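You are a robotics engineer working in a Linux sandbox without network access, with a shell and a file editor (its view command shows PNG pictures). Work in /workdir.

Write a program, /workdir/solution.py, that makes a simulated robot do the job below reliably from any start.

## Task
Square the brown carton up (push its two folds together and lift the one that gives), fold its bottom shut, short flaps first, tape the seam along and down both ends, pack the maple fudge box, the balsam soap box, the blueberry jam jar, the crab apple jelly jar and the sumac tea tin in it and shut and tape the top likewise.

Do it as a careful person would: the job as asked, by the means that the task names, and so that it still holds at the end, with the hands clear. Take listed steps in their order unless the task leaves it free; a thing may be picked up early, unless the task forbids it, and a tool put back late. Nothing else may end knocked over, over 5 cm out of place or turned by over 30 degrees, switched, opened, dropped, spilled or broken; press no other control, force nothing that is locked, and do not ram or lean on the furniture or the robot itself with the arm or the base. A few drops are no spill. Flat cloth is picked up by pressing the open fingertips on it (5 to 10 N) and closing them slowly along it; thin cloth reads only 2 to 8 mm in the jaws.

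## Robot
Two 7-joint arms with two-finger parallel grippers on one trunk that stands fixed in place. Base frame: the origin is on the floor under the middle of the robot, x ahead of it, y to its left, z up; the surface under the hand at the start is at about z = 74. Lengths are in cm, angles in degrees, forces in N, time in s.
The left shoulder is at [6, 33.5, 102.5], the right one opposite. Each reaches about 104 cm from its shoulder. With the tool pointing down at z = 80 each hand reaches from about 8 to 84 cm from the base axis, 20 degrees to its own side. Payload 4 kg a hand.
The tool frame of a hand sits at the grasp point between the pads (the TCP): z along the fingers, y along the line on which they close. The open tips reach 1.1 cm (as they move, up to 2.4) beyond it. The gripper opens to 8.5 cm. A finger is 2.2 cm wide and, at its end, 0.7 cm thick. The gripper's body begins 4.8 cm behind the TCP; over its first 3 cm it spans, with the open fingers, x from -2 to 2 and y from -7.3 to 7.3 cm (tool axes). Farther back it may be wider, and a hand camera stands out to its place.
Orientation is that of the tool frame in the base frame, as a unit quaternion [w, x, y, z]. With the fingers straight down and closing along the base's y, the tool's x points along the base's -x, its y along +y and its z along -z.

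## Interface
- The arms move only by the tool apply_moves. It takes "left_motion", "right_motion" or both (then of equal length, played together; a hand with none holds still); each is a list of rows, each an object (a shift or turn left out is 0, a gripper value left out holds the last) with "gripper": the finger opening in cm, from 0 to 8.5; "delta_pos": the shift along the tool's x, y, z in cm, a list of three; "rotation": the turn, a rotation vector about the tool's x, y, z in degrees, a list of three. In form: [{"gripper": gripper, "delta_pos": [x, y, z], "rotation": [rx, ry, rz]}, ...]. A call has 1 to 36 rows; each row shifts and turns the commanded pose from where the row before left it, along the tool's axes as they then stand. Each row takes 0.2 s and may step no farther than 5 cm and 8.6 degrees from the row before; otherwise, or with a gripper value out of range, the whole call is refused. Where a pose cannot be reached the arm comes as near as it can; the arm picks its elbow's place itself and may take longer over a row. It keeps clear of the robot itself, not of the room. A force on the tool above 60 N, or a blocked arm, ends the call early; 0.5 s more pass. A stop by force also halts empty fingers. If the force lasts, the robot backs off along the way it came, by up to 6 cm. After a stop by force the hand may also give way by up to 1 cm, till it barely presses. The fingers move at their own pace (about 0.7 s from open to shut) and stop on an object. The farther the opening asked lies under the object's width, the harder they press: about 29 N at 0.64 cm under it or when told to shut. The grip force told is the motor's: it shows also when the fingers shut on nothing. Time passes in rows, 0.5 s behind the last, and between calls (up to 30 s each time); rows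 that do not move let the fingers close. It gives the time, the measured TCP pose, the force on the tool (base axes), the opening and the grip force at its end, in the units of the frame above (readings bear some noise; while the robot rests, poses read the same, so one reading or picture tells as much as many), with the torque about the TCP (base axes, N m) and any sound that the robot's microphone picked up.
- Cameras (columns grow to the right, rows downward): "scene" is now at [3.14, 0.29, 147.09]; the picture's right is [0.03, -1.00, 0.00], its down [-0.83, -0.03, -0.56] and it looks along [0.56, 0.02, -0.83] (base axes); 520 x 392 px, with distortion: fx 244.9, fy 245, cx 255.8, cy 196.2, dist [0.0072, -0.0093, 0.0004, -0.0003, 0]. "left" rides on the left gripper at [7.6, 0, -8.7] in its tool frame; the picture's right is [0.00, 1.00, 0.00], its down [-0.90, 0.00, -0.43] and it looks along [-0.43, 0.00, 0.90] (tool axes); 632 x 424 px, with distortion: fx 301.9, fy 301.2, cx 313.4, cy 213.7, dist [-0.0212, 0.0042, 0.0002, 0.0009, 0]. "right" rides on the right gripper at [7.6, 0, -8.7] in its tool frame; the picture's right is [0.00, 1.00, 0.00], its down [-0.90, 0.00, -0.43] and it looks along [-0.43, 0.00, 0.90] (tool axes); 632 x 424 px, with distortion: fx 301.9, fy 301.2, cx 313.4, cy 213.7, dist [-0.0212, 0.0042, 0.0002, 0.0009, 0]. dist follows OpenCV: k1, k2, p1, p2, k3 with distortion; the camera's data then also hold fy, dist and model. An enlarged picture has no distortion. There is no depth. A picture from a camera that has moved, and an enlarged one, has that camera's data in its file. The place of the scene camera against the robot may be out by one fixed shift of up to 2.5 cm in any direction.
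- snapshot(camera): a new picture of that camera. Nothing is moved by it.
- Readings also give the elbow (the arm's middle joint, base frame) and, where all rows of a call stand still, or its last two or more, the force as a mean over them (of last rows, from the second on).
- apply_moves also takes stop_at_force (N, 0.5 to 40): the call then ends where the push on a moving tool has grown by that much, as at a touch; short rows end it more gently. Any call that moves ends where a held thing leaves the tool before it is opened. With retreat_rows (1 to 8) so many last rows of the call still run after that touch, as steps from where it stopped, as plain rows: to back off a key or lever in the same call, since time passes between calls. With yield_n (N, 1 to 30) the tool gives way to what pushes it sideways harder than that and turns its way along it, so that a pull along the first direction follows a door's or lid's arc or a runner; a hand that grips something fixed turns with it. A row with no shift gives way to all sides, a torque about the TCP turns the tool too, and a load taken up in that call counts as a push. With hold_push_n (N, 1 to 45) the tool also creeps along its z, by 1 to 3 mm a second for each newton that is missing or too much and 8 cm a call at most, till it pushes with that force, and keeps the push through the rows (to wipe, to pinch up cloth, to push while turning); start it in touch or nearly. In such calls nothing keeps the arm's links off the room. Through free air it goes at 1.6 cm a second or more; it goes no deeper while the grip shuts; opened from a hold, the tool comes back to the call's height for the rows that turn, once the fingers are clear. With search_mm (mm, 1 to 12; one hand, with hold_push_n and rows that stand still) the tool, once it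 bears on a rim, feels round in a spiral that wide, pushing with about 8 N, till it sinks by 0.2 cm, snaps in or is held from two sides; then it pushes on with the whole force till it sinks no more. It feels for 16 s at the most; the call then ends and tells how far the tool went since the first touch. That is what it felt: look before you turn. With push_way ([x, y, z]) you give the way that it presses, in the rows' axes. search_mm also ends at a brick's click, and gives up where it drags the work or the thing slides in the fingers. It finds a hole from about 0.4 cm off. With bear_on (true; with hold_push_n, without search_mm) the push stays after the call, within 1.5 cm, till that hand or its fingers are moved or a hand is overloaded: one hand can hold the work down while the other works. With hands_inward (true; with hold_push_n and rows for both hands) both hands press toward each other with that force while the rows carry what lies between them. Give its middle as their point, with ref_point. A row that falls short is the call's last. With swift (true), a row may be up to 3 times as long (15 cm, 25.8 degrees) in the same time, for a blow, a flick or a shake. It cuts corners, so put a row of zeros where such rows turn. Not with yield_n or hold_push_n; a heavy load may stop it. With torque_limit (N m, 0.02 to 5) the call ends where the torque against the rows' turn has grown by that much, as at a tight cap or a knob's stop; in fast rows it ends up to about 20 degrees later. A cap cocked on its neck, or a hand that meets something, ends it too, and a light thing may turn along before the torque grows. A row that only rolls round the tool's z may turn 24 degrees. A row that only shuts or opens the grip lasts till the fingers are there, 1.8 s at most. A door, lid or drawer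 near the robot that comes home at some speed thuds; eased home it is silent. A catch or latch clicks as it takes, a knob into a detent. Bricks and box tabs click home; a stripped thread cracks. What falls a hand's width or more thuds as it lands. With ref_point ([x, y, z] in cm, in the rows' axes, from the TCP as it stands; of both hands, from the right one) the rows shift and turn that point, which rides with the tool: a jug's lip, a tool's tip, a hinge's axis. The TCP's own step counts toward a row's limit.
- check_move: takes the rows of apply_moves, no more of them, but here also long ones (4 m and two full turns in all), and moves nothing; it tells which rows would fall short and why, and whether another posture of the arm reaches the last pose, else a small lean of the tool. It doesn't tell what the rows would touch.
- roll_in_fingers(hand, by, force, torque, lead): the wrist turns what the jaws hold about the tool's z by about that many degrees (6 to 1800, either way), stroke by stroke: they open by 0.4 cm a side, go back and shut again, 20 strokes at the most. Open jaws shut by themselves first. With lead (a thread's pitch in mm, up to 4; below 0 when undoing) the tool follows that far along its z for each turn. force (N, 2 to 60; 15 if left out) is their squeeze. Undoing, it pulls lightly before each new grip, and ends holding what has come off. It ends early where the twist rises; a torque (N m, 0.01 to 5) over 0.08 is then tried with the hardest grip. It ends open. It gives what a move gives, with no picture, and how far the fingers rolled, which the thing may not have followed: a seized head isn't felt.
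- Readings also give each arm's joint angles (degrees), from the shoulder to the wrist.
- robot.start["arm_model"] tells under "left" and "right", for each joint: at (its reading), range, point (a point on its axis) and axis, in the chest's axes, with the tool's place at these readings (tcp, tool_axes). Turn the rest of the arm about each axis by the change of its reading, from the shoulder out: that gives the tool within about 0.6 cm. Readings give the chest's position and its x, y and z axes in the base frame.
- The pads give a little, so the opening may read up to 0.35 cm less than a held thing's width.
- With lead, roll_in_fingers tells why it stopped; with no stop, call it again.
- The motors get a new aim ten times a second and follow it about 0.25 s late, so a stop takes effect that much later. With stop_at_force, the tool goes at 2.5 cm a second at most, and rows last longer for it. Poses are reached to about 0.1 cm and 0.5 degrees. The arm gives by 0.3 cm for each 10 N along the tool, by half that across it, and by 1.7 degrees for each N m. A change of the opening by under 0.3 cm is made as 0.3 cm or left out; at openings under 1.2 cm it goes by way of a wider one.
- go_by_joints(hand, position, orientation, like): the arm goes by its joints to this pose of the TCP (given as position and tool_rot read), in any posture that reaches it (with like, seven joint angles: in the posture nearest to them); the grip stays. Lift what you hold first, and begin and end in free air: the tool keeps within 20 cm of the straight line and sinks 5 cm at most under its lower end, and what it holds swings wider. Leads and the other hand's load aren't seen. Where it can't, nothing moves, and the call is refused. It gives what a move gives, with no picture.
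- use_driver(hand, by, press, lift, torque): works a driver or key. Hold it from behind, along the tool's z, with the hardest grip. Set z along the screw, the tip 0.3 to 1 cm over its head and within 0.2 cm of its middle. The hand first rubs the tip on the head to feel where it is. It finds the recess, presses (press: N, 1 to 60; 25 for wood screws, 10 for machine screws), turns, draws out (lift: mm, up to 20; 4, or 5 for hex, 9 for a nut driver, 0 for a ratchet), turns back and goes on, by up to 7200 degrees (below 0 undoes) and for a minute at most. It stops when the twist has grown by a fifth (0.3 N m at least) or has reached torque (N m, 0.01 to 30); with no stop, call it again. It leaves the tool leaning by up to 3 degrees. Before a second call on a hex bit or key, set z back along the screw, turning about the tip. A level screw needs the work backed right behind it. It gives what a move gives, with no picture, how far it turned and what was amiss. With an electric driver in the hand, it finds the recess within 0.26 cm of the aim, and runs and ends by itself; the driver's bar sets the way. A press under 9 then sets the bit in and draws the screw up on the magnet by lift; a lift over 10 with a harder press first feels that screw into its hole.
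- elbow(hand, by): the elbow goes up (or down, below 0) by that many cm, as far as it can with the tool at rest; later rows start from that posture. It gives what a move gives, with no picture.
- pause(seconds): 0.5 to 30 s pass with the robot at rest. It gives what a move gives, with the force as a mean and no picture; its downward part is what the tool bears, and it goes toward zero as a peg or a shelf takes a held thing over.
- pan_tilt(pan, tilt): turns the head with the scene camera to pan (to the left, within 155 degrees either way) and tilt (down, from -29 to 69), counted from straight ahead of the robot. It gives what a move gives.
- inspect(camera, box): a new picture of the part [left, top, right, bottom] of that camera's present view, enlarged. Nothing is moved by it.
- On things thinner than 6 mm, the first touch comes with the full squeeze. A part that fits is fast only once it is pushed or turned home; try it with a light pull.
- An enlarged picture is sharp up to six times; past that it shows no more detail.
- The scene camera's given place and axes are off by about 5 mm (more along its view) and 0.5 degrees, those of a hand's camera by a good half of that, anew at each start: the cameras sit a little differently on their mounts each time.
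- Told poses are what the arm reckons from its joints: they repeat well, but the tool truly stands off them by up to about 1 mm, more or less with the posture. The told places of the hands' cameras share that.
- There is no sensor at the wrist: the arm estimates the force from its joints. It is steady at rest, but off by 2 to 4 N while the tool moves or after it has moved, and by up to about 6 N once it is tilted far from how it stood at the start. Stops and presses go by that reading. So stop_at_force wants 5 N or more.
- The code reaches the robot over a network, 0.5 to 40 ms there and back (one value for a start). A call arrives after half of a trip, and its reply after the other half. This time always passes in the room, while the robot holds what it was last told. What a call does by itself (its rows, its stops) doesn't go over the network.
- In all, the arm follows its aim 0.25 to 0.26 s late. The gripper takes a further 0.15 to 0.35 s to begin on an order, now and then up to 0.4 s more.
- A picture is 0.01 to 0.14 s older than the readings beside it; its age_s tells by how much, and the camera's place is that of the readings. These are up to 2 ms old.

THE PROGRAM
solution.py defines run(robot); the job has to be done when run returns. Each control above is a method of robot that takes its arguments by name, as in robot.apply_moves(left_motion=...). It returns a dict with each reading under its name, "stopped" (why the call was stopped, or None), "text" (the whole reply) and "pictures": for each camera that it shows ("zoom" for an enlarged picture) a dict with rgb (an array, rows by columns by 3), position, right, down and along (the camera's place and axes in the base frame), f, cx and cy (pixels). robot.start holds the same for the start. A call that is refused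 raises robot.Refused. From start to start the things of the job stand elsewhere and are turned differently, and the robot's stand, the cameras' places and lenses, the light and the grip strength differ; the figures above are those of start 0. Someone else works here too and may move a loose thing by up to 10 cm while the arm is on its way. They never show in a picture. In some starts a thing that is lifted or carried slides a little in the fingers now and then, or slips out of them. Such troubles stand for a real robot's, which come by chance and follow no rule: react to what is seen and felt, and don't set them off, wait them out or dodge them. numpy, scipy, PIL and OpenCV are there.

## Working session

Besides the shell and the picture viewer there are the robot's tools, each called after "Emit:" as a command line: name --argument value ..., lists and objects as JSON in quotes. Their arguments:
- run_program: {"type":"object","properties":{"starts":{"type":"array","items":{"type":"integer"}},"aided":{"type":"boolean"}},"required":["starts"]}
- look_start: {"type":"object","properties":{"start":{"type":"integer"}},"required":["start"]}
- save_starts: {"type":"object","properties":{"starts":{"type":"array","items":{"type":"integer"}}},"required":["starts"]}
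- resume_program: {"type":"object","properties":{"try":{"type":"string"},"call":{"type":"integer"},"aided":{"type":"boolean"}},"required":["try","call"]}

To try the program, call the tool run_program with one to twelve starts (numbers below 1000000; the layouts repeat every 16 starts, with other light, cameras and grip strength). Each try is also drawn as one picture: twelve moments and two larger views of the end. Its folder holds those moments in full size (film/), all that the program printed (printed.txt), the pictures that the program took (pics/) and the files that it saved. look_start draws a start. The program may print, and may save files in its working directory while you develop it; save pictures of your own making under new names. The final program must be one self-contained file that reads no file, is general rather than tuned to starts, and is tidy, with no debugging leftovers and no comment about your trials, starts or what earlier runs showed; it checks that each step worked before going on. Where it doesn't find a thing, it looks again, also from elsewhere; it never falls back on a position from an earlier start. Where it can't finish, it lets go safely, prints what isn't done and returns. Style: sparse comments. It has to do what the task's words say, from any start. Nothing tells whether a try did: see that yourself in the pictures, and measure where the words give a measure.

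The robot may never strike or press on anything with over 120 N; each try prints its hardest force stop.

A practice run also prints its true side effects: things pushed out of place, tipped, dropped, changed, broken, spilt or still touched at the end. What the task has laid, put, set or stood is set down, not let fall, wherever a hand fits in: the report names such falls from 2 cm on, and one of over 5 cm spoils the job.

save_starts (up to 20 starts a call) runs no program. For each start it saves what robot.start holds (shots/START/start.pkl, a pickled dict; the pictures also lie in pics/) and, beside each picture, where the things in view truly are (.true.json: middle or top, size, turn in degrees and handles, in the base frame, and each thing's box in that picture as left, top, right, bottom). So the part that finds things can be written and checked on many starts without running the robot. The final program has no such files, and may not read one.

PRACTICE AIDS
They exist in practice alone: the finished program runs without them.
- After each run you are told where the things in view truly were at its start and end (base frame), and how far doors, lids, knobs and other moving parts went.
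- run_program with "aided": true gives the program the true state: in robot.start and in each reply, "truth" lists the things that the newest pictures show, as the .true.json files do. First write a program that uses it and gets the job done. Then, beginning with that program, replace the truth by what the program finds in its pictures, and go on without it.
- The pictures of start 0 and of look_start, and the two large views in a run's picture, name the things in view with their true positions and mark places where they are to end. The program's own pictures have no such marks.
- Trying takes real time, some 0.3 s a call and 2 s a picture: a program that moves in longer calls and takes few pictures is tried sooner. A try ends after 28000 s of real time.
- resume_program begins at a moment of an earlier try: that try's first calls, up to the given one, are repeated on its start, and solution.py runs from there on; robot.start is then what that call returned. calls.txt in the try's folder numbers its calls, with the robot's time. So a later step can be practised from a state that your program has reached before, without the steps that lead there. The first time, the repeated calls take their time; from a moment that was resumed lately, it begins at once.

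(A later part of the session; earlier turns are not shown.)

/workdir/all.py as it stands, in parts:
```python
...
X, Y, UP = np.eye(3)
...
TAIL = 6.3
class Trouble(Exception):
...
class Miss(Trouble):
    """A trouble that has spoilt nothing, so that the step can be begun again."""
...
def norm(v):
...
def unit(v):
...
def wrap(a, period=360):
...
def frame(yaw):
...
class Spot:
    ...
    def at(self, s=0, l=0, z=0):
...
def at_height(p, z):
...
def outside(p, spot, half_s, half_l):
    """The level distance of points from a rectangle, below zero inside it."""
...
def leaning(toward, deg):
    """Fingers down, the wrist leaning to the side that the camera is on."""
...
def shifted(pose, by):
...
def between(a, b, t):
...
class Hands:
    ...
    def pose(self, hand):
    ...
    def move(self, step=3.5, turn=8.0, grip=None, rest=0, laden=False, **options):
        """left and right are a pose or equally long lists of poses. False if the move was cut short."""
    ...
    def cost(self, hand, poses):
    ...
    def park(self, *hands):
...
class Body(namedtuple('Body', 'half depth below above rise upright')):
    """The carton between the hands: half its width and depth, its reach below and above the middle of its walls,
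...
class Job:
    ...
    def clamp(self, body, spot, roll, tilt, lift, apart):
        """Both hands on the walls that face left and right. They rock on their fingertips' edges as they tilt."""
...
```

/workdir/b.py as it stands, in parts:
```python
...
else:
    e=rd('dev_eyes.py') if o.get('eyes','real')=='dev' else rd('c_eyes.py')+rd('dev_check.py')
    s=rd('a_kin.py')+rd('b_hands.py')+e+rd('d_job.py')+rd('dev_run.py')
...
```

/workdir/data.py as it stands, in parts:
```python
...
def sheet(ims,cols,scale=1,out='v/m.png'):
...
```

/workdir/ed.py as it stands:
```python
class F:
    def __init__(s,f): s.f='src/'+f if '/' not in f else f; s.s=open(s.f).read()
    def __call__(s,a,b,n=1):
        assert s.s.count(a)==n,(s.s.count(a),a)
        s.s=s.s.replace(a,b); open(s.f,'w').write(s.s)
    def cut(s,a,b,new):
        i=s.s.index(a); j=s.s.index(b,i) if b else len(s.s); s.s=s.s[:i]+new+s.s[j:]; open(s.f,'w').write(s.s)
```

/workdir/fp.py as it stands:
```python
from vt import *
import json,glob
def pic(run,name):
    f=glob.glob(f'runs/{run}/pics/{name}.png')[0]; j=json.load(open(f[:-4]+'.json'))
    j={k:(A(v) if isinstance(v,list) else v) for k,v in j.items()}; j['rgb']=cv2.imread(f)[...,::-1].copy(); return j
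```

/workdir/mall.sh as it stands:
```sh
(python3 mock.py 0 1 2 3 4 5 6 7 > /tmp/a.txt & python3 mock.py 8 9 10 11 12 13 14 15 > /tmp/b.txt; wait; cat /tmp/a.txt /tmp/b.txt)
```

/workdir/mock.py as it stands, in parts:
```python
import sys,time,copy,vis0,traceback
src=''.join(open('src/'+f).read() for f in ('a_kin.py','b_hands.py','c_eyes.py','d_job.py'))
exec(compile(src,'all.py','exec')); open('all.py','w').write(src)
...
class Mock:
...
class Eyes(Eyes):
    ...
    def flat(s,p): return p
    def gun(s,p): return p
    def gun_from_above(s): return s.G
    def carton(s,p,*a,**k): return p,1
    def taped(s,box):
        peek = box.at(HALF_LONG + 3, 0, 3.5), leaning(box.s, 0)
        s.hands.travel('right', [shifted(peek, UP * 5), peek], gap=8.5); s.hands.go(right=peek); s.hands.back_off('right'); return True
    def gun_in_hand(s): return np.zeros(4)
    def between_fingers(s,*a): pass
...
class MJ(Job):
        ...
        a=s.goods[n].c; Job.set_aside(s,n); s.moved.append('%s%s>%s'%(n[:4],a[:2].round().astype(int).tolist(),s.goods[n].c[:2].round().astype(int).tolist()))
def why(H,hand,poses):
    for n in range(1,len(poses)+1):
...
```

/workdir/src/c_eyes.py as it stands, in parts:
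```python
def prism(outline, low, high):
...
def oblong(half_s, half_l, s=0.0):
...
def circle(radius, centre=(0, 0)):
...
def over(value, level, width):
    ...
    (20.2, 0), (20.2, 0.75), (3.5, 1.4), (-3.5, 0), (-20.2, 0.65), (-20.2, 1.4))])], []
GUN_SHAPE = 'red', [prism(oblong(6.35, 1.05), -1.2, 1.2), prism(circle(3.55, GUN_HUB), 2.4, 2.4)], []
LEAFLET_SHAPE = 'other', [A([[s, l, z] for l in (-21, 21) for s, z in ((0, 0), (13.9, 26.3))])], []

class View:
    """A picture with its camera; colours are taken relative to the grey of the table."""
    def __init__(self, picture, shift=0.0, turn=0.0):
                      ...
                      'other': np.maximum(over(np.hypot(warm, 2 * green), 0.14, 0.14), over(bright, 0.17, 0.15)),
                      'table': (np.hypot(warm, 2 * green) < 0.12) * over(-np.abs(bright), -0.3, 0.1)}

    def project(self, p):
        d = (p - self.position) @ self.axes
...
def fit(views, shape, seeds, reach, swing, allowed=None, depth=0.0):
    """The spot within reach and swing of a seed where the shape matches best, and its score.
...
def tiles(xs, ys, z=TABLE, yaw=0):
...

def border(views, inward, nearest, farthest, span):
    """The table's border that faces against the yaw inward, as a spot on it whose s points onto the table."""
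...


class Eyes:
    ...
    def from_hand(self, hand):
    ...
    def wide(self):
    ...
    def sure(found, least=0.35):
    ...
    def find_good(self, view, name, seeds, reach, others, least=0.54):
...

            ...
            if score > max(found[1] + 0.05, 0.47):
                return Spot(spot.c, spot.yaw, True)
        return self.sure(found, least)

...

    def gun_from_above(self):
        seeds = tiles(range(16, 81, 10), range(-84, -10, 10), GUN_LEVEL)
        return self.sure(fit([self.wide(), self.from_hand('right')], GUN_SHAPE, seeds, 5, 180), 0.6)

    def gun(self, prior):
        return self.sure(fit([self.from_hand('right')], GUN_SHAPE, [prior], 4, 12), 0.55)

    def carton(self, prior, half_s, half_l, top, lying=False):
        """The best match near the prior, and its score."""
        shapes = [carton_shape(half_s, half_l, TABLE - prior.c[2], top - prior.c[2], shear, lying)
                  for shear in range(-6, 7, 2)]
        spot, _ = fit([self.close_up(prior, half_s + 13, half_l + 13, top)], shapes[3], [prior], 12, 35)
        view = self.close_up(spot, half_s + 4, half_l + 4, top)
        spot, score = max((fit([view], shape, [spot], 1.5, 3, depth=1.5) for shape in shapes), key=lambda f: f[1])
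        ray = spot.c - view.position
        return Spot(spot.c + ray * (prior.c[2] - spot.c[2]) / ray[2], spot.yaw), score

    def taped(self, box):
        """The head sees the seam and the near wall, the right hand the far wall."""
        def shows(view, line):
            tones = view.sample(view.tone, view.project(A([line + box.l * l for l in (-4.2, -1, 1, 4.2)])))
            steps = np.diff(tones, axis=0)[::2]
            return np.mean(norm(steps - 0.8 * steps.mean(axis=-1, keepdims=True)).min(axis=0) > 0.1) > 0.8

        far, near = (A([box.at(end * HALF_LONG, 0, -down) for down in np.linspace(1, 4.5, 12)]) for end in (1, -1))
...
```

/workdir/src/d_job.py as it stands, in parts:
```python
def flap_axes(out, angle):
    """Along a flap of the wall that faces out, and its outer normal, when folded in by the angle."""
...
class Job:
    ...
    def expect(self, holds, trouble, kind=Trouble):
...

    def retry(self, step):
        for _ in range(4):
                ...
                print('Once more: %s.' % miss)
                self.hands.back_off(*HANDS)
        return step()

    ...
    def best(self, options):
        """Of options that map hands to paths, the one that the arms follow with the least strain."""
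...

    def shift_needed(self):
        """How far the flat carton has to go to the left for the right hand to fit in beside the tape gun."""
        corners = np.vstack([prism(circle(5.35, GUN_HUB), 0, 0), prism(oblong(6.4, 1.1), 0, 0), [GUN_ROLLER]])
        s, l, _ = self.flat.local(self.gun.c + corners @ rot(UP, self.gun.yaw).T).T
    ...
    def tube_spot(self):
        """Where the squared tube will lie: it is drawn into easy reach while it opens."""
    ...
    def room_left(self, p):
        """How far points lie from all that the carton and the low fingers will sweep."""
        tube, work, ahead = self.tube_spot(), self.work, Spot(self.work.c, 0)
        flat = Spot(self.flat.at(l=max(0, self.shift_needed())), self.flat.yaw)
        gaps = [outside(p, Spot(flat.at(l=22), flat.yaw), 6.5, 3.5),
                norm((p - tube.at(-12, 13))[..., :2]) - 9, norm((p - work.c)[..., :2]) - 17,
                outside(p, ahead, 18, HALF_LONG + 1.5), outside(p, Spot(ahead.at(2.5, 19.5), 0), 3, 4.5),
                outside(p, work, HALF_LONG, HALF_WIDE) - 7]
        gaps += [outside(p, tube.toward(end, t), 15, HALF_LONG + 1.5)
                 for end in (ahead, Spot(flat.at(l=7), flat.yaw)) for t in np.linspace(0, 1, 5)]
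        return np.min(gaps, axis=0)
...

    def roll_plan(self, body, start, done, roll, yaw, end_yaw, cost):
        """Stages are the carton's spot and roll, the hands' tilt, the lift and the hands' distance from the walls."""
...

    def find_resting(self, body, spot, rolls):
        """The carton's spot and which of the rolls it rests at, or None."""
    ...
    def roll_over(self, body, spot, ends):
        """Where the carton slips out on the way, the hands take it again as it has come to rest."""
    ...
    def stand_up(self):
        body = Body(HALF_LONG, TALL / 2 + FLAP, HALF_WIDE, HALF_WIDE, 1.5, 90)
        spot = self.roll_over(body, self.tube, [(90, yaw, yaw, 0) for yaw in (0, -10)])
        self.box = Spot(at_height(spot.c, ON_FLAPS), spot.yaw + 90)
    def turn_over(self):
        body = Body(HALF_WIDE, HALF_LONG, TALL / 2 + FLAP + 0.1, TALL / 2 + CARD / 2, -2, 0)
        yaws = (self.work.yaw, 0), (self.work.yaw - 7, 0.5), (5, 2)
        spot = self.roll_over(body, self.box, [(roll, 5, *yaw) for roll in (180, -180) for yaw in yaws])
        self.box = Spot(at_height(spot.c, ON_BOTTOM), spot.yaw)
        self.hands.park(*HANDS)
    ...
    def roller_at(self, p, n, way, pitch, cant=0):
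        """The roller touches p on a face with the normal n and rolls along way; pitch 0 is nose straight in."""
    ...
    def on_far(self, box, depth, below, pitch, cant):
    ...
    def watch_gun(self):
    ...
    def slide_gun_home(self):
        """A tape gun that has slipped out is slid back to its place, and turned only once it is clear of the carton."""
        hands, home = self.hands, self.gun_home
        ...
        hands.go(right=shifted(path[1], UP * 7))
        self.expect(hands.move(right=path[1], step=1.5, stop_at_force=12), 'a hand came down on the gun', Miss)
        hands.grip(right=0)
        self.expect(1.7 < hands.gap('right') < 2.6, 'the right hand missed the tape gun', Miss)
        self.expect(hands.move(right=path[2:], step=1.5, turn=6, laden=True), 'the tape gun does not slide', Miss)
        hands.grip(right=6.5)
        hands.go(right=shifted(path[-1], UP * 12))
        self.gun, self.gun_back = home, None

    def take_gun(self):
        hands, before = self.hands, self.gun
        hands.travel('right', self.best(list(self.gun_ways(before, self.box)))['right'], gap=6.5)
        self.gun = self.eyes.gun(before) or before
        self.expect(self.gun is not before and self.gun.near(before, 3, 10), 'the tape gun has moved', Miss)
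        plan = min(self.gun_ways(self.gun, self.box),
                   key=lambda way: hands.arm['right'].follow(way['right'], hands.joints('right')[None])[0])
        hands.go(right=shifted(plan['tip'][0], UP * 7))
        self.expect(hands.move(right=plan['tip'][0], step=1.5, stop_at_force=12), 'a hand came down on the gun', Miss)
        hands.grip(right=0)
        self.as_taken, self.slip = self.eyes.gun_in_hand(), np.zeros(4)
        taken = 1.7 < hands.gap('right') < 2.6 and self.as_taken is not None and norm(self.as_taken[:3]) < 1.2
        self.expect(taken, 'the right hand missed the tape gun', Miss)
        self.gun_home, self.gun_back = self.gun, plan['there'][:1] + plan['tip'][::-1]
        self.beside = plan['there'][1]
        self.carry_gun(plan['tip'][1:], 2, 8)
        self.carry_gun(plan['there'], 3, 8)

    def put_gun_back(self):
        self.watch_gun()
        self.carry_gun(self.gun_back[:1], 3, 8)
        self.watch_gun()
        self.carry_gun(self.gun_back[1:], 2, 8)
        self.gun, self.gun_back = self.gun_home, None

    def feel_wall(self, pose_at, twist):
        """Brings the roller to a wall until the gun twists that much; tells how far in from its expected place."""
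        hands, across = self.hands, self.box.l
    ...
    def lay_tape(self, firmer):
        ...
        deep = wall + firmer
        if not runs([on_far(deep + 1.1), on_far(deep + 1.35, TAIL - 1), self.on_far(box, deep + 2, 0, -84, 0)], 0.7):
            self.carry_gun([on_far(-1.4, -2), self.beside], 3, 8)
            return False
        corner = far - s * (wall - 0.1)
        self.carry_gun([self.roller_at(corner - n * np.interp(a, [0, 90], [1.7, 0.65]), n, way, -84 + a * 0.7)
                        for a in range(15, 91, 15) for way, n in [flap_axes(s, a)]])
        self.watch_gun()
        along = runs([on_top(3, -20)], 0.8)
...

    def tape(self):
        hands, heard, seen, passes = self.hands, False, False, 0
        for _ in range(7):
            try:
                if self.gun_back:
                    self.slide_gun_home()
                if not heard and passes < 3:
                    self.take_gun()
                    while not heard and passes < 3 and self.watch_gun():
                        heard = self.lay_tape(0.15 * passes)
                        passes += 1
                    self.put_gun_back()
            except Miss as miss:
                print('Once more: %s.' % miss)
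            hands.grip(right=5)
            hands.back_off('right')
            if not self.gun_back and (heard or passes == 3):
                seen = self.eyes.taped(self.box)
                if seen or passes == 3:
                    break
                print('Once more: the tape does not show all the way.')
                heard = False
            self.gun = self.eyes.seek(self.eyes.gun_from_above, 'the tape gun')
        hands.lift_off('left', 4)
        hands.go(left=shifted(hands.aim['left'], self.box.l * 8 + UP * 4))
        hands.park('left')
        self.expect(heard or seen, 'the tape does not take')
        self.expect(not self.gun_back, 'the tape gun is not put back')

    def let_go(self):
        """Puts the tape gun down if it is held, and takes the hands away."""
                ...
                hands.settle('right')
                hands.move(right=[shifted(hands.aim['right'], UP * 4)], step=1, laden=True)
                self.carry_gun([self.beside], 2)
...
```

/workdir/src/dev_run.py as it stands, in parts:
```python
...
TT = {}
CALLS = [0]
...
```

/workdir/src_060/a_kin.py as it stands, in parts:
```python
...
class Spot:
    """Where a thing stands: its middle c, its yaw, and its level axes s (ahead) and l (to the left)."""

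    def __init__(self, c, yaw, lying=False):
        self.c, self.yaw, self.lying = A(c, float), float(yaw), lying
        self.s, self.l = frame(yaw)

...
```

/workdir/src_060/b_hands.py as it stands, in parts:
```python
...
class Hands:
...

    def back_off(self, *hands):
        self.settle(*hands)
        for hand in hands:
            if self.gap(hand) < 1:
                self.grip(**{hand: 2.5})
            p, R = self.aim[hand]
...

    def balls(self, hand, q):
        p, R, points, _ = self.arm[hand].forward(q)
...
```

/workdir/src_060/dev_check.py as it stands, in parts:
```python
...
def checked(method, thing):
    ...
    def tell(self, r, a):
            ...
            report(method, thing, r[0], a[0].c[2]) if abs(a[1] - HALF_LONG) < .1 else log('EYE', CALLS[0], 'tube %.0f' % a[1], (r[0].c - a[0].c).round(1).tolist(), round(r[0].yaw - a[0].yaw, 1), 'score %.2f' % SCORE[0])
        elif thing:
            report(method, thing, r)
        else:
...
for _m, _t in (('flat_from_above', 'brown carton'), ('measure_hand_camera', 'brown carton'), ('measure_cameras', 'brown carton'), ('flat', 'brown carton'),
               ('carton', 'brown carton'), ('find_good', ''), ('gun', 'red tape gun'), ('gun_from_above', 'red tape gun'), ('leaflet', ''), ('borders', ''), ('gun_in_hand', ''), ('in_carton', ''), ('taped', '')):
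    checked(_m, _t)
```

```bash
cd /workdir && python3 - <<'E'
from ed import F
a=F('a_kin.py')
a("def densify(poses, step=6, turn=14):","def densify(poses, step, turn):")
a("for pose in densify(poses):","for pose in densify(poses, 3, 7):")
E
cat > t_tmp.py <<'E'
from mock import *
r=Mock(9); j=r.job=MJ(r); j.moved=[]
j.hands.park(*HANDS)
body = Body(HALF_WIDE, HALF_LONG, TALL / 2 + FLAP + 0.1, TALL / 2 + CARD / 2, -2, 0)
def plan(body,start,done,roll,middle,end,first):
    def tilt(angle):
        return np.interp(abs(angle), [0, 60, 120, 180], [30, 0, 0, -30])
    squeeze = -0.7
    stages = [(start, done, first, lift, apart) for lift, apart in ((10, 4), (0, 2.5), (0, squeeze))]
    stages += [(start.toward(middle, t), done, first +(30-first)*t, 1.5, squeeze) for t in np.linspace(0, 1, 6)]
    stages += [(middle, a, tilt(a), 1.5, squeeze) for a in np.linspace(done, roll, abs(roll - done) // 10 + 1)[1:]]
    stages += [(middle.toward(end, t), roll, tilt(roll), 1.5, squeeze) for t in (0.33, 0.67, 1)]
    stages += [(end, roll, tilt(roll), lift, apart) for lift, apart in ((-0.05, squeeze), (0, 2), (4, 6))]
    poses = [j.clamp(body, *stage) for stage in stages]
    return {h: [pose[h] for pose in poses] for h in HANDS}
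for x in (40.5,42.4,44.5,47):
    W=Spot([x,-10+0.95*(49-x),TABLE],19.5+1.5*(49-x))
    for mx,my,myaw in ((x,-11,5),(max(x,44),-11,5),(max(x,44),-14,5),(max(x,44),-17,10),(max(x,44),-11,-5)):
        M=Spot([mx,my,TABLE],myaw); out=''
        for first in (60,68):
          for roll in (180,-180):
            for E in (Spot(W.c,5),M):
                p=plan(body,W,0,roll,M,E,first)
                out+=' %s'%[round(float(j.hands.cost(h,p[h])),1) for h in HANDS]
          out+=' |'
        print(x,(mx,my,myaw),out,flush=True)
E
python3 t_tmp.py
```

```text
40.5 (40.5, -11, 5)  [5.5, 1.1] [5.5, 1.1] [6.6, 0.6] [6.6, 0.6] | [2.6, 1.8] [3.1, 1.8] [2.9, 0.6] [2.9, 0.6] |
40.5 (44, -11, 5)  [5.5, 1.1] [5.5, 1.1] [6.1, 0.6] [6.1, 0.6] | [2.1, 1.8] [2.1, 1.8] [5.3, 0.6] [5.3, 0.6] |
40.5 (44, -14, 5)  [5.5, 1.5] [5.5, 1.5] [6.3, 0.6] [6.3, 0.6] | [2.3, 1.8] [2.3, 1.8] [3.1, 0.6] [3.1, 0.6] |
40.5 (44, -17, 10)  [7.5, 1.8] [7.5, 1.8] [6.1, 0.6] [6.1, 0.6] | [2.8, 2.6] [1.8, 2.6] [2.8, 0.6] [2.8, 0.6] |
40.5 (44, -11, -5)  [5.5, 1.3] [5.5, 1.3] [6.1, 0.6] [6.1, 0.6] | [2.7, 1.8] [2.7, 1.8] [2.6, 0.6] [1.8, 0.6] |
42.4 (42.4, -11, 5)  [2.6, 1.1] [2.6, 1.1] [3.5, 0.6] [3.5, 0.6] | [2.2, 1.9] [2.2, 1.9] [2.6, 0.6] [2.6, 0.6] |
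42.4 (44, -11, 5)  [2.1, 1.1] [2.1, 1.1] [3.5, 0.6] [3.5, 0.6] | [2.1, 1.9] [2.0, 1.9] [3.3, 0.6] [3.3, 0.6] |
42.4 (44, -14, 5)  [2.3, 1.6] [2.3, 1.6] [3.5, 0.6] [3.5, 0.6] | [2.2, 1.9] [2.2, 1.9] [2.7, 0.6] [2.6, 0.6] |
42.4 (44, -17, 10)  [2.7, 1.6] [2.4, 1.6] [3.5, 0.6] [3.5, 0.6] | [2.7, 2.3] [1.6, 2.3] [2.2, 0.7] [2.2, 0.7] |
42.4 (44, -11, -5)  [2.3, 1.4] [2.3, 1.4] [2.7, 0.6] [2.4, 0.6] | [1.9, 1.9] [1.9, 1.9] [2.5, 0.6] [1.2, 0.6] |
44.5 (44.5, -11, 5)  [1.9, 1.4] [1.9, 1.4] [2.8, 0.6] [2.6, 0.6] | [2.0, 2.0] [2.0, 2.0] [3.1, 0.6] [3.1, 0.6] |
44.5 (44.5, -11, 5)  [1.9, 1.4] [1.9, 1.4] [2.8, 0.6] [2.6, 0.6] | [2.0, 2.0] [2.0, 2.0] [3.1, 0.6] [3.1, 0.6] |
44.5 (44.5, -14, 5)  [2.0, 1.5] [1.9, 1.5] [2.5, 0.6] [2.5, 0.6] | [2.0, 2.0] [1.9, 2.0] [3.1, 0.6] [3.1, 0.6] |
44.5 (44.5, -17, 10)  [2.6, 1.8] [1.4, 1.8] [2.5, 0.6] [2.5, 0.6] | [2.8, 2.1] [1.4, 2.1] [2.4, 0.7] [2.4, 0.7] |
44.5 (44.5, -11, -5)  [1.3, 1.4] [1.3, 1.4] [2.4, 0.6] [1.2, 0.6] | [1.7, 2.0] [1.7, 2.0] [2.3, 0.6] [1.3, 0.6] |
47 (47, -11, 5)  [1.3, 1.3] [1.3, 1.3] [2.7, 0.6] [2.8, 0.6] | [1.9, 1.8] [1.9, 1.8] [2.8, 0.6] [2.8, 0.6] |
47 (47, -11, 5)  [1.3, 1.3] [1.3, 1.3] [2.7, 0.6] [2.8, 0.6] | [1.9, 1.8] [1.9, 1.8] [2.8, 0.6] [2.8, 0.6] |
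47 (47, -14, 5)  [1.5, 1.3] [1.5, 1.3] [2.9, 0.6] [2.8, 0.6] | [1.9, 1.8] [1.9, 1.8] [3.1, 0.6] [3.1, 0.6] |
47 (47, -17, 10)  [2.3, 2.0] [1.4, 2.0] [2.4, 0.6] [2.4, 0.6] | [2.3, 2.1] [1.7, 2.1] [2.2, 0.6] [2.2, 0.6] |
47 (47, -11, -5)  [1.2, 1.1] [1.2, 1.1] [1.8, 0.6] [1.1, 0.6] | [1.6, 1.4] [1.6, 1.4] [1.9, 0.6] [1.4, 0.6] |
```

```bash
cd /workdir && python3 - <<'E'
from ed import F
d=F('d_job.py')
d("""        if not runs([on_far(deep + 1.1), on_far(deep + 1.35, TAIL - 1), self.on_far(box, deep + 2, 0, -84, 0)], 0.7):
""","""        up = [on_far(deep + 1.1), on_far(deep + 1.35, TAIL - 1), self.on_far(box, deep + 2, 0, -84, cant / 2)]
        if not runs(up, 0.7):
""")
d("""        self.carry_gun([self.roller_at(corner - n * np.interp(a, [0, 90], [1.7, 0.65]), n, way, -84 + a * 0.7)
                        for a in range(15, 91, 15) for way, n in [flap_axes(s, a)]])
""","""        self.carry_gun([self.roller_at(corner - n * (1.7 - 1.05 * t), n, way, -84 + 63 * t, cant * (1 - t) / 2)
                        for t in np.linspace(0, 1, 7)[1:] for way, n in [flap_axes(s, 90 * t)]])
""")
d.cut("    def roll_plan(","    def find_resting(",'''    def roll_plan(self, body, start, done, roll, yaw):
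        """Stages are the carton's spot and roll, the hands' tilt, the lift and the hands' distance from the walls."""
        def tilt(angle):
            return np.interp(abs(angle), [0, 60, 120, 180], [30, 0, 0, -30])

        middle, squeeze = Spot(self.middle.c, yaw), -0.7
        stages = [(start, done, 2.2 * tilt(done), lift, apart) for lift, apart in ((10, 4), (0, 2.5), (0, squeeze))]
        stages += [(start.toward(middle, t), done, (2.2 - 1.2 * t) * tilt(done), 1.5, squeeze)
                   for t in np.linspace(0, 1, 6)]
        stages += [(middle, a, tilt(a), 1.5, squeeze) for a in np.linspace(done, roll, abs(roll - done) // 10 + 1)[1:]]
        stages += [(middle, roll, tilt(roll), lift, apart) for lift, apart in ((-0.05, squeeze), (0, 2), (4, 6))]
        poses = [self.clamp(body, *stage) for stage in stages]
        return {'stages': stages, **{h: [pose[h] for pose in poses] for h in HANDS}}

''')
d("[(90, yaw, yaw, 0) for yaw in (0, -10)]","[(90, 0), (90, -10)]")
d("""        yaws = (self.work.yaw, 0), (self.work.yaw - 7, 0.5), (5, 2)
        spot = self.roll_over(body, self.box, [(roll, 5, *yaw) for roll in (180, -180) for yaw in yaws])
""","""        spot = self.roll_over(body, self.box, [(roll, yaw) for roll in (180, -180) for yaw in (5, -5)])
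""")
d("""                break

    def shift_needed""","""                break
        self.middle = Spot([max(x, 44.5), -11, TABLE], 0)

    def shift_needed""")
d("""        tube, work, ahead = self.tube_spot(), self.work, Spot(self.work.c, 0)
""","""        tube, work, middle = self.tube_spot(), self.work, self.middle
""")
d("outside(p, ahead, 18, HALF_LONG + 1.5), outside(p, Spot(ahead.at(2.5, 19.5), 0), 3, 4.5),","outside(p, middle, 18, HALF_LONG + 1.5), outside(p, Spot(middle.at(2.5, 19.5), 0), 3, 4.5),")
d("for end in (ahead, Spot(","for end in (middle, Spot(")
d("hands.move(right=[shifted(hands.aim['right'], UP * 4)], step=1, laden=True)","hands.move(right=shifted(hands.aim['right'], UP * 10), step=1, laden=True)")
E
sed -i "s/^def why(H/_b0=Job.best\ndef why(H/" mock.py; sh mall.sh
```

```text
0 ok work [48. -9.] 21 cant [(0, 15.0), (0, 11.1)] calls 292 rows 2081 swings 46 T~770 cpu 19 suma[41, 0]>[56, 18] blue[52, 8]>[66, 16] bals[66, 4]>[68, 27] flat+4.4
     taping the top {'low': 4.9} 
1 ok work [45.6 -6.8] 25 cant [(0, 1.9), (10, 1.7)] calls 298 rows 2068 swings 49 T~783 cpu 21 mapl[46, -2]>[41, 19] suma[54, -11]>[65, 10] crab[32, -8]>[53, 19] blue[21, -5]>[33, 28]
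     taping the bottom {'post': 2.4, 'leaf': 1.8} 
     taping the top {'post': 2.4, 'low': 4.9, 'leaf': 1.7} 
2 ok work [48. -9.] 21 cant [(0, 13.3), (0, 9.4)] calls 265 rows 1929 swings 43 T~712 cpu 20 bals[62, 13]>[60, 19]
     taping the top {'low': 4.9} 
3 ok work [46.5 -7.7] 23 cant [(0, 2.5), (8, 1.7)] calls 265 rows 1905 swings 43 T~707 cpu 19 bals[60, 12]>[64, 15]
     taping the bottom {'post': 2.7} 
     packing {'room': 4.9} ('left', 4, [24.0, 19.0, 77.0], [0.1, 0.2, -1.0], ['put_in', 'pick', 'grip'])
     taping the top {'post': 2.7, 'low': 4.9, 'leaf': 1.6} 
4 ok work [47.  -8.1] 22 cant [(0, 5.3), (2, 2.2)] calls 298 rows 2072 swings 46 T~772 cpu 19 suma[44, 0]>[31, 9] bals[58, 2]>[66, 13] blue[35, 0]>[43, 25] mapl[46, 14]>[54, 20]
     taping the bottom {'post': 2.9} 
     taping the top {'post': 2.9, 'low': 4.9} 
5 ok work [48.5 -9.5] 20 cant [(0, 5.8), (0, 1.9)] calls 263 rows 1921 swings 41 T~701 cpu 18 bals[65, -1]>[69, 20]
     taping the top {'low': 4.9, 'leaf': 1.9} 
6 ok work [47.  -8.1] 22 cant [(0, 8.7), (0, 4.8)] calls 273 rows 1992 swings 38 T~710 cpu 19 bals[58, 16]>[66, 17] blue[47, 15]>[38, 17]
     taping the bottom {'post': 2.9} 
     taping the top {'post': 2.9, 'low': 4.9} 
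7 ok work [47.  -8.1] 22 cant [(0, 5.7), (0, 1.8)] calls 262 rows 1917 swings 41 T~700 cpu 19 mapl[49, 8]>[40, 16]
     taping the bottom {'post': 2.9} 
     packing {'room': 3.4} ('left', 4, [29.0, 28.0, 77.0], [0.1, 0.4, -0.9], ['put_in', 'pick', 'grip'])
     taping the top {'post': 2.9, 'low': 4.9, 'leaf': 1.8} 
8 ok work [46.1 -7.2] 24 cant [(0, 1.9), (10, 1.9)] calls 285 rows 2011 swings 45 T~748 cpu 19 suma[52, -2]>[63, 15] bals[61, 3]>[60, 26] mapl[51, 16]>[48, 21]
     taping the bottom {'post': 2.5, 'leaf': 1.8} 
     taping the top {'post': 2.5, 'low': 4.9, 'leaf': 1.9} 
9 ok work [41.  -2.4] 32 cant [(6, 2.5), (16, 2.1)] calls 293 rows 1993 swings 50 T~769 cpu 20 bals[47, 13]>[53, 24] suma[59, 11]>[61, 15] blue[26, 8]>[25, 13] flat+5.2
     folding the first short flap {'room': 1.2} ('left', 4, [33.0, -8.0, 80.0], [0.3, -0.8, -0.5], ['go'])
     taping the bottom {'post': 1.3} 
     taping the top {'post': 1.3, 'low': 4.9} 
10 ok work [48. -9.] 21 cant [(0, 14.7), (0, 10.8)] calls 286 rows 2025 swings 45 T~752 cpu 20 suma[53, -4]>[56, 18] blue[40, -1]>[40, 26] bals[62, 8]>[68, 15]
     taping the top {'low': 4.9} 
11 ok work [46.1 -7.2] 24 cant [(0, 2.5), (10, 2.0)] calls 271 rows 1977 swings 42 T~721 cpu 19 crab[38, 16]>[34, 18] flat+1.7
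     folding the first short flap {'room': 4.6} ('left', 4, [36.0, -7.0, 80.0], [0.3, -0.8, -0.5], ['go'])
     taping the bottom {'post': 2.5} 
     packing {'room': 3.1} ('left', 4, [30.0, 29.0, 77.0], [-0.0, -0.2, -1.0], ['put_in', 'pick', 'grip'])
     taping the top {'post': 2.5, 'low': 4.9, 'leaf': 1.9} 
12 ok work [40.5 -1.9] 32 cant [(6, 2.2), (16, 1.1)] calls 270 rows 1936 swings 39 T~701 cpu 19 crab[49, 12]>[56, 19] mapl[41, 22]>[68, 28]
     taping the bottom {'post': 1.2, 'room': 4.5} ('left', 7, [32.0, 11.0, 104.0], [0.2, -0.4, -0.9], ['go'])
     taping the top {'post': 1.2, 'low': 4.9, 'leaf': 1.0} 
13 ok work [47.  -8.1] 22 cant [(0, 2.8), (8, 1.7)] calls 275 rows 1979 swings 45 T~736 cpu 18 bals[47, 1]>[58, 18] suma[38, 4]>[43, 26]
     taping the bottom {'post': 2.9} 
     taping the top {'post': 2.9, 'low': 4.9, 'leaf': 1.6} 
14 ok work [42.4 -3.7] 29 cant [(4, 1.9), (14, 2.0)] calls 253 rows 1824 swings 47 T~699 cpu 17
     folding the first short flap {'room': 3.5} ('left', 4, [34.0, -9.0, 80.0], [0.3, -0.8, -0.5], ['go'])
     taping the bottom {'post': 1.5, 'leaf': 1.9} 
     packing {'room': 2.2} ('left', 4, [28.0, 32.0, 77.0], [0.0, 0.4, -0.9], ['put_in', 'pick', 'grip'])
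     taping the top {'post': 1.5, 'low': 4.9, 'leaf': 1.9} 
15 ok work [47.  -8.1] 22 cant [(0, 12.6), (0, 9.1)] calls 260 rows 1913 swings 44 T~710 cpu 19 flat+0.6
     taping the bottom {'post': 2.9} 
     taping the top {'post': 2.9, 'low': 4.9} 
```

```bash
cd /workdir && python3 - <<'E'
from ed import F
import re
a=F('a_kin.py'); c=F('c_eyes.py'); d=F('d_job.py')
a('''    """Where a thing stands: its middle c, its yaw, and its level axes s (ahead) and l (to the left)."""

    def __init__(self, c, yaw, lying=False):
        self.c, self.yaw, self.lying = A(c, float), float(yaw), lying
''','''    """Where a thing stands: its middle c, its yaw, its level axes s (ahead) and l (left), and how far it has tipped."""

    def __init__(self, c, yaw, tipped=0):
        self.c, self.yaw, self.tipped = A(c, float), float(yaw), tipped
''')
c("return Spot(spot.c, spot.yaw, True)","return Spot(spot.c, spot.yaw, 90)")
c.s=re.sub(r'\.lying\b','.tipped',c.s); open(c.f,'w').write(c.s)
d.s=re.sub(r'\.lying\b','.tipped',d.s); open(d.f,'w').write(d.s)
c("""GUN_SHAPE = 'red', [prism(oblong(6.35, 1.05), -1.2, 1.2), prism(circle(3.55, GUN_HUB), 2.4, 2.4)], []
""","""GUN_HANDLE, GUN_ROLL = prism(oblong(6.35, 1.05), -1.2, 1.2), prism(circle(5.35, GUN_HUB), -2.4, 2.4)
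GUN_SHAPE = 'red', [GUN_HANDLE, prism(circle(3.55, GUN_HUB), 2.4, 2.4)], []
# The gun at rest, by how far it has tipped about its handle.
GUN_RESTS = {tipped: ('gun', [part @ (rot(Y, -pitch) @ rot(X, tipped)).T + UP * rise
                              for part in (GUN_HANDLE, GUN_ROLL)], [])
             for tipped, pitch, rise in ((0, 0, 0), (90, 7, -1), (-90, 21, 0.5), (180, 0, 0))}
""")
c("""                      'table': (np.hypot(warm, 2 * green) < 0.12) * over(-np.abs(bright), -0.3, 0.1)}
""","""                      'table': (np.hypot(warm, 2 * green) < 0.12) * over(-np.abs(bright), -0.3, 0.1)}
        self.tints['gun'] = np.maximum(self.tints['red'], self.tints['card'])
""")
E
cat > t_rest.py <<'E'
from fp import *
def gun_below(view):
    handle, hs = fit([view], ('red', [GUN_HANDLE], []), tiles(range(16, 81, 10), range(-84, -10, 10), GUN_LEVEL), 5, 90)
    seeds = handle, Spot(handle.c, handle.yaw + 180)
    fits = {t: fit([view], shape, seeds, 3, 10) for t, shape in GUN_RESTS.items()}
    return handle,hs,fits
if __name__=='__main__':
  ims=[]
  for run,n in [a.split(':') for a in sys.argv[1:]]:
    p=pic(run,n+'_right'); v=View(p); t0=time.time(); h,hs,f=gun_below(v)
    t=max(f,key=lambda t:f[t][1])
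    print(run,n,'handle %.2f'%hs,{t:round(float(s),2) for t,(_,s) in f.items()},t,f[t][0].c.round(1),round(f[t][0].yaw),'%.1fs'%(time.time()-t0))
    im=p['rgb'].copy(); draw(im,v,GUN_RESTS[t],f[t][0],(0,255,0)); ims.append(im)
  sheet(ims,3,0.8)
E
python3 t_rest.py 060_start87:401 060_start87:414 060_start87:421 060_start87:425 060_start87:222 060_start87:225
```

```text
060_start87 401 handle 0.57 {0: 0.36, 90: 0.6, -90: 0.46, 180: 0.32} 90 [ 46.9 -36.6  76.8] -72 1.2s
060_start87 414 handle 0.56 {0: 0.37, 90: 0.54, -90: 0.58, 180: 0.28} -90 [ 45.3 -36.7  76.8] -69 1.2s
060_start87 421 handle 0.69 {0: 0.68, 90: 0.5, -90: 0.41, 180: 0.49} 0 [ 47.5 -36.3  76.8] -72 1.2s
060_start87 425 handle 0.78 {0: 0.61, 90: 0.52, -90: 0.49, 180: 0.4} 0 [ 48.  -36.   76.8] -71 1.2s
060_start87 222 handle 0.56 {0: 0.28, 90: 0.35, -90: 0.37, 180: 0.28} -90 [ 46.1 -51.5  76.8] -48 1.3s
060_start87 225 handle 0.78 {0: 0.62, 90: 0.54, -90: 0.47, 180: 0.4} 0 [ 46.3 -51.5  76.8] -44 1.2s
```

View /workdir/v/m.png

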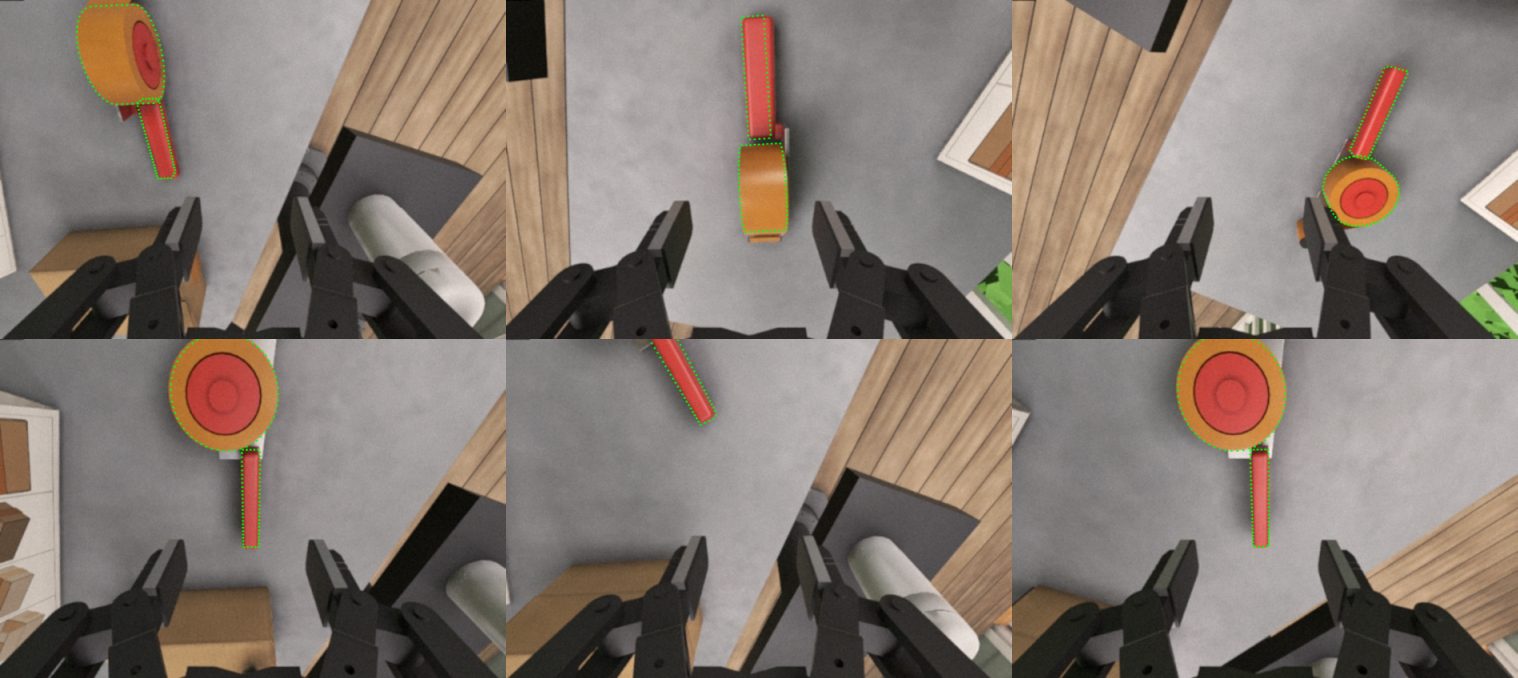

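```bash
cd /workdir && python3 - <<'E'
from ed import F
c=F('c_eyes.py'); d=F('d_job.py')
c.cut("    def gun_from_above(self):","    def gun(self, prior):",'''    def gun_from_above(self):
        return self.sure(fit([self.wide(), self.from_hand('right')], GUN_SHAPE, GUN_PLACES, 5, 180), 0.6)

    def gun_as_it_lies(self, prior):
        """A gun that was let go may lie anywhere and any way up, so the right hand looks at it from two sides."""
        def look(spot, aside):
            p = np.clip(spot.at(5) - X * 8 + aside, [26, -68, 104], [54, -28, 104])
            self.hands.travel('right', [(p, leaning(-X, 0))], gap=8.5)
            return self.from_hand('right')

        for place in [prior] + tiles((36, 60), (-35, -60)):
            handle = self.sure(fit([look(place, 0)], ('red', [GUN_HANDLE], []), GUN_PLACES, 5, 90), 0.4)
            if not handle:
                continue
            views = [look(handle, Y * aside) for aside in (-9, 9)]
            seeds = handle, Spot(handle.c, handle.yaw + 180)
            fits = {tipped: fit(views, shape, seeds, 4, 10) for tipped, shape in GUN_RESTS.items()}
            tipped = max(fits, key=lambda tipped: fits[tipped][1])
            spot = self.sure(fits[tipped], 0.9)
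            if spot:
                return Spot(spot.c, spot.yaw, tipped)
        raise Trouble('the tape gun is not to be seen')

''')
c('''def border(views''','''GUN_PLACES = tiles(range(16, 81, 10), range(-84, -10, 10), GUN_LEVEL)


def border(views''')
d('''        """A tape gun that has slipped out is slid back to its place, and turned only once it is clear of the carton."""''','''        """The gun is turned only once it is clear of the carton."""''')
d('''        hands.go(right=shifted(path[-1], UP * 12))
        self.gun, self.gun_back = home, None
''','''        hands.go(right=shifted(path[-1], UP * 12))
        self.gun = home

    def tip_gun_flat(self):
        """A gun that stands on its edge is pushed over at the top of its roll."""
        hands, gun, options = self.hands, self.gun, []
        for yaw in range(0, 360, 90):
            push = [(gun.at(11.5, l * np.sign(gun.tipped), 8), leaning(frame(gun.yaw + yaw)[0], 0)) for l in (-7, 3)]
            options.append({'right': [shifted(push[0], UP * 14)] + push + [shifted(push[1], UP * 10)],
                            'cost': max(0, 1 - hands.room_at(push[0]))})
        path = self.best(options)['right']
        hands.travel('right', path, gap=0)
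        self.expect(hands.move(right=path[1], step=1.5, stop_at_force=10), 'a hand came down on the gun', Miss)
        hands.move(right=path[2], step=0.6, stop_at_force=15)
        hands.go(right=shifted(hands.aim['right'], UP * 10))

    def tidy_gun(self):
        """Sees to it that the gun lies flat in its place, also after it has slipped."""
        for _ in range(6):
            self.gun = self.eyes.gun_as_it_lies(self.gun)
            self.gun_home = self.gun_home or self.gun
            self.expect(self.gun.tipped != 180, 'the tape gun lies upside down')
            if self.gun.tipped:
                self.tip_gun_flat()
            elif norm(self.gun.c - self.gun_home.c) > 2.5 or abs(wrap(self.gun.yaw - self.gun_home.yaw)) > 12:
                self.slide_gun_home()
            else:
                return
        raise Trouble('the tape gun is not back in its place')
''')
d("""        self.gun_home, self.gun_back = self.gun, plan['there'][:1] + plan['tip'][::-1]
""","""        self.gun_home, self.gun_back = self.gun_home or self.gun, plan['there'][:1] + plan['tip'][::-1]
""")
d("""        self.carry_gun(self.gun_back[1:], 2, 8)
        self.gun, self.gun_back = self.gun_home, None
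""","""        self.carry_gun(self.gun_back[1:], 2, 8)
""")
d.cut("    def tape(self):","    def let_go(self):",'''    def tape(self):
        hands, heard, seen, passes = self.hands, False, False, 0
        self.gun_home = None
        for _ in range(7):
            try:
                self.take_gun()
                while not heard and passes < 3 and self.watch_gun():
                    heard = self.lay_tape(0.15 * passes)
                    passes += 1
                self.put_gun_back()
            except Miss as miss:
                print('Once more: %s.' % miss)
            hands.grip(right=5)
            self.gun_back = None
            hands.withdraw('right')
            self.retry(self.tidy_gun, ['right'])
            if heard or passes == 3:
                seen = self.eyes.taped(self.box)
                if seen or passes == 3:
                    break
                print('Once more: the tape does not show all the way.')
                heard = False
        hands.lift_off('left', 4)
        hands.go(left=shifted(hands.aim['left'], self.box.l * 8 + UP * 4))
        hands.park('left')
        self.expect(heard or seen, 'the tape does not take')

''')
d('''    def retry(self, step):''','''    def retry(self, step, hands=HANDS):''')
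d("""                self.hands.back_off(*HANDS)
        return step()""","""                self.hands.back_off(*hands)
        return step()""")
b=F('b_hands.py')
b.cut("    def back_off(self, *hands):","    def balls(self",'''    def withdraw(self, hand):
        self.settle(hand)
        if self.gap(hand) < 1 or self.holds(hand):
            self.grip(**{hand: self.gap(hand) + 2.2})
        p, R = self.aim[hand]
        if p[2] < 102:
            back = p - R[:, 2] * 2
            self.move(**{hand: [(back, R), (at_height(back, min(104, p[2] + 12)), R)]}, step=2)

    def back_off(self, *hands):
        for hand in hands:
            self.withdraw(hand)
        self.park(*hands)

''')
E
grep -n "back_off" src/*.py | cut -c1-140
```

```text
src/b_hands.py:138:    def back_off(self, *hands):
src/c_eyes.py:400:        self.hands.back_off('right')
src/d_job.py:33:                self.hands.back_off(*hands)
src/d_job.py:846:            hands.back_off(*HANDS)
```

```bash
cd /workdir && python3 - <<'E'
from ed import F
d=F('d_job.py'); b=F('b_hands.py')
b("""        if self.gap(hand) < 1 or self.holds(hand):
            self.grip(**{hand: self.gap(hand) + 2.2})""","""        if self.gap(hand) < 1:
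            self.grip(**{hand: 2.5})""")
d('''    def retry(self, step, hands=HANDS):''','''    def retry(self, step):''')
d("self.hands.back_off(*hands)","self.hands.back_off(*HANDS)")
d("""            self.gun_back = None
            hands.withdraw('right')
            self.retry(self.tidy_gun, ['right'])
""","""            self.gun_back = None
            self.tidy_gun()
""")
d.cut("""        self.expect(hands.move(right=path[1], step=1.5, stop_at_force=12), 'a hand came down on the gun', Miss)
        hands.grip(right=0)
        self.expect(1.7""","    def tip_gun_flat","""        if hands.move(right=path[1], step=1.5, stop_at_force=12):
            hands.grip(right=0)
            if 1.7 < hands.gap('right') < 2.6 and hands.move(right=path[2:], step=1.5, turn=6, laden=True):
                self.gun = home
            hands.grip(right=6.5)

""")
d("""        self.expect(hands.move(right=path[1], step=1.5, stop_at_force=10), 'a hand came down on the gun', Miss)
        hands.move(right=path[2], step=0.6, stop_at_force=15)
        hands.go(right=shifted(hands.aim['right'], UP * 10))
""","""        if hands.move(right=path[1], step=1.5, stop_at_force=10):
            hands.move(right=path[2], step=0.6, stop_at_force=15)
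""")
d("""        for _ in range(6):
            self.gun = self.eyes.gun_as_it_lies(self.gun)""","""        for _ in range(6):
            self.hands.withdraw('right')
            self.gun = self.eyes.gun_as_it_lies(self.gun)""")
m=F('./mock.py')
m("    def gun_from_above(s): return s.G\n","""    def gun_from_above(s): return s.G
    def gun_as_it_lies(s,spot):
        for aside in (0,-9,9):
            p = np.clip(spot.at(5) - X * 8 + Y*aside, [26, -68, 104], [54, -28, 104]); s.hands.travel('right', [(p, leaning(-X, 0))], gap=8.5)
        return spot
""")
k=F('dev_check.py')
k("('gun_from_above', 'red tape gun'),","('gun_from_above', 'red tape gun'), ('gun_as_it_lies', 'red tape gun'),")
k("""        elif thing:
            report(method, thing, r)""","""        elif thing:
            report(method + (' tipped %s' % r.tipped if r and r.tipped else ''), thing, r)""")
E
cat > x_drop.py <<'E'


def drops(job):
    hands = job.hands
    rnd = np.random.default_rng(int(job.flat.c[0] * 100))
    job.gun_home = None
    for n in range(DROPS):
        carry = job.carry_gun
        t = rnd.uniform(0.1, 1) if n % 2 == 0 else 1.0
        wild = n % 2

        def cut(poses, *a):
            if len(poses) != 2:
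                return carry(poses, *a)
            p, R = between(poses[0], poses[1], t)
            if wild:
                R = rot(R[:, 2], rnd.uniform(-40, 30)) @ rot(R[:, 0], 0) @ R
                R = rot(np.cross(R[:, 2], UP), rnd.uniform(-8, 12)) @ R
                p = p - Y * 8 - UP * rnd.uniform(0, 6)
            carry([poses[0], (p, R)], *a)
            hands.grip(right=5)
            raise Miss('dropped')
        job.carry_gun = cut
        try:
            job.take_gun()
        except Miss as miss:
            log('MISS', miss)
        job.carry_gun = carry
        hands.grip(right=5)
        job.gun_back = None
        hands.robot.pause(seconds=1.5)
        hands.robot.snapshot(camera='scene')
        g = TT['red tape gun']
        log('DROP', n, 'call', CALLS[0], 't %.2f wild %d' % (t, wild), {k: g[k] for k in ('centre', 'yaw', 'tilt', 'handles', 'size', 'foot_top_z', 'call')})
        print('drop', n, 't %.2f wild %d' % (t, wild), g['centre'], g['yaw'], g['tilt'])
        job.tidy_gun()
        g = TT['red tape gun']
        log('TIDY', n, 'call', CALLS[0], g['centre'], g['yaw'], g['tilt'])


DROPS = 10
_steps = Job.steps
Job.steps = lambda self: _steps(self)[:6] + [('drops', lambda: drops(self))]
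E
python3 mock.py 9 0 | cut -c1-150; ./b.py eyes=real x=x_drop.py
```

```text
9 ok work [41.  -2.4] 32 cant [(6, 2.5), (16, 2.1)] calls 308 rows 1946 swings 70 T~847 cpu 21 bals[47, 13]>[53, 24] suma[59, 11]>[61, 15] blue[26, 8]
     folding the first short flap {'room': 1.2} ('left', 4, [33.0, -8.0, 80.0], [0.3, -0.8, -0.5], ['go'])
     taping the bottom {'post': 1.3} 
     taping the top {'post': 1.3, 'low': 4.9} 
0 ok work [48. -9.] 21 cant [(0, 15.0), (0, 11.1)] calls 297 rows 2053 swings 51 T~787 cpu 20 suma[41, 0]>[56, 18] blue[52, 8]>[66, 16] bals[66, 4]>[6
     taping the top {'low': 4.9} 
```

```bash
cd /workdir && python3 - <<'E'
from ed import F
c=F('c_eyes.py'); m=F('./mock.py')
c("""            p = np.clip(spot.at(5) - X * 8 + aside, [26, -68, 104], [54, -28, 104])
            self.hands.travel('right', [(p, leaning(-X, 0))], gap=8.5)
            return self.from_hand('right')
""","""            side = unit(at_height(self.hands.aim['right'][1][:, 0], 0) + 0.3 * X)
            p = np.clip(spot.at(5) + side * 7, [34, -60, 102], [54, -34, 102]) + Y * aside
            self.hands.travel('right', [(p, leaning(side, 0))], gap=8.5)
            return self.from_hand('right')
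""")
c("look(handle, Y * aside) for aside in (-9, 9)","look(handle, aside) for aside in (-8, 8)")
m("""            p = np.clip(spot.at(5) - X * 8 + Y*aside, [26, -68, 104], [54, -28, 104]); s.hands.travel('right', [(p, leaning(-X, 0))], gap=8.5)""",
"""            side = unit(at_height(s.hands.aim['right'][1][:, 0], 0) + 0.3 * X)
            p = np.clip(spot.at(5) + side * 7, [34, -60, 102], [54, -34, 102]) + Y * aside
            s.hands.travel('right', [(p, leaning(side, 0))], gap=8.5)""")
m("in (0,-9,9)","in (0,-8,8)")
E
python3 mock.py 9 0 12 | grep work | cut -c1-120; ./b.py eyes=real x=x_drop.py
```

```text
9 ok work [41.  -2.4] 32 cant [(6, 2.5), (16, 2.1)] calls 297 rows 1999 swings 50 T~773 cpu 20 bals[47, 13]>[53, 24] sum
0 ok work [48. -9.] 21 cant [(0, 15.0), (0, 11.1)] calls 295 rows 2084 swings 45 T~769 cpu 19 suma[41, 0]>[56, 18] blue[
12 ok work [40.5 -1.9] 32 cant [(6, 2.2), (16, 1.1)] calls 274 rows 1944 swings 39 T~705 cpu 20 crab[49, 12]>[56, 19] ma
```

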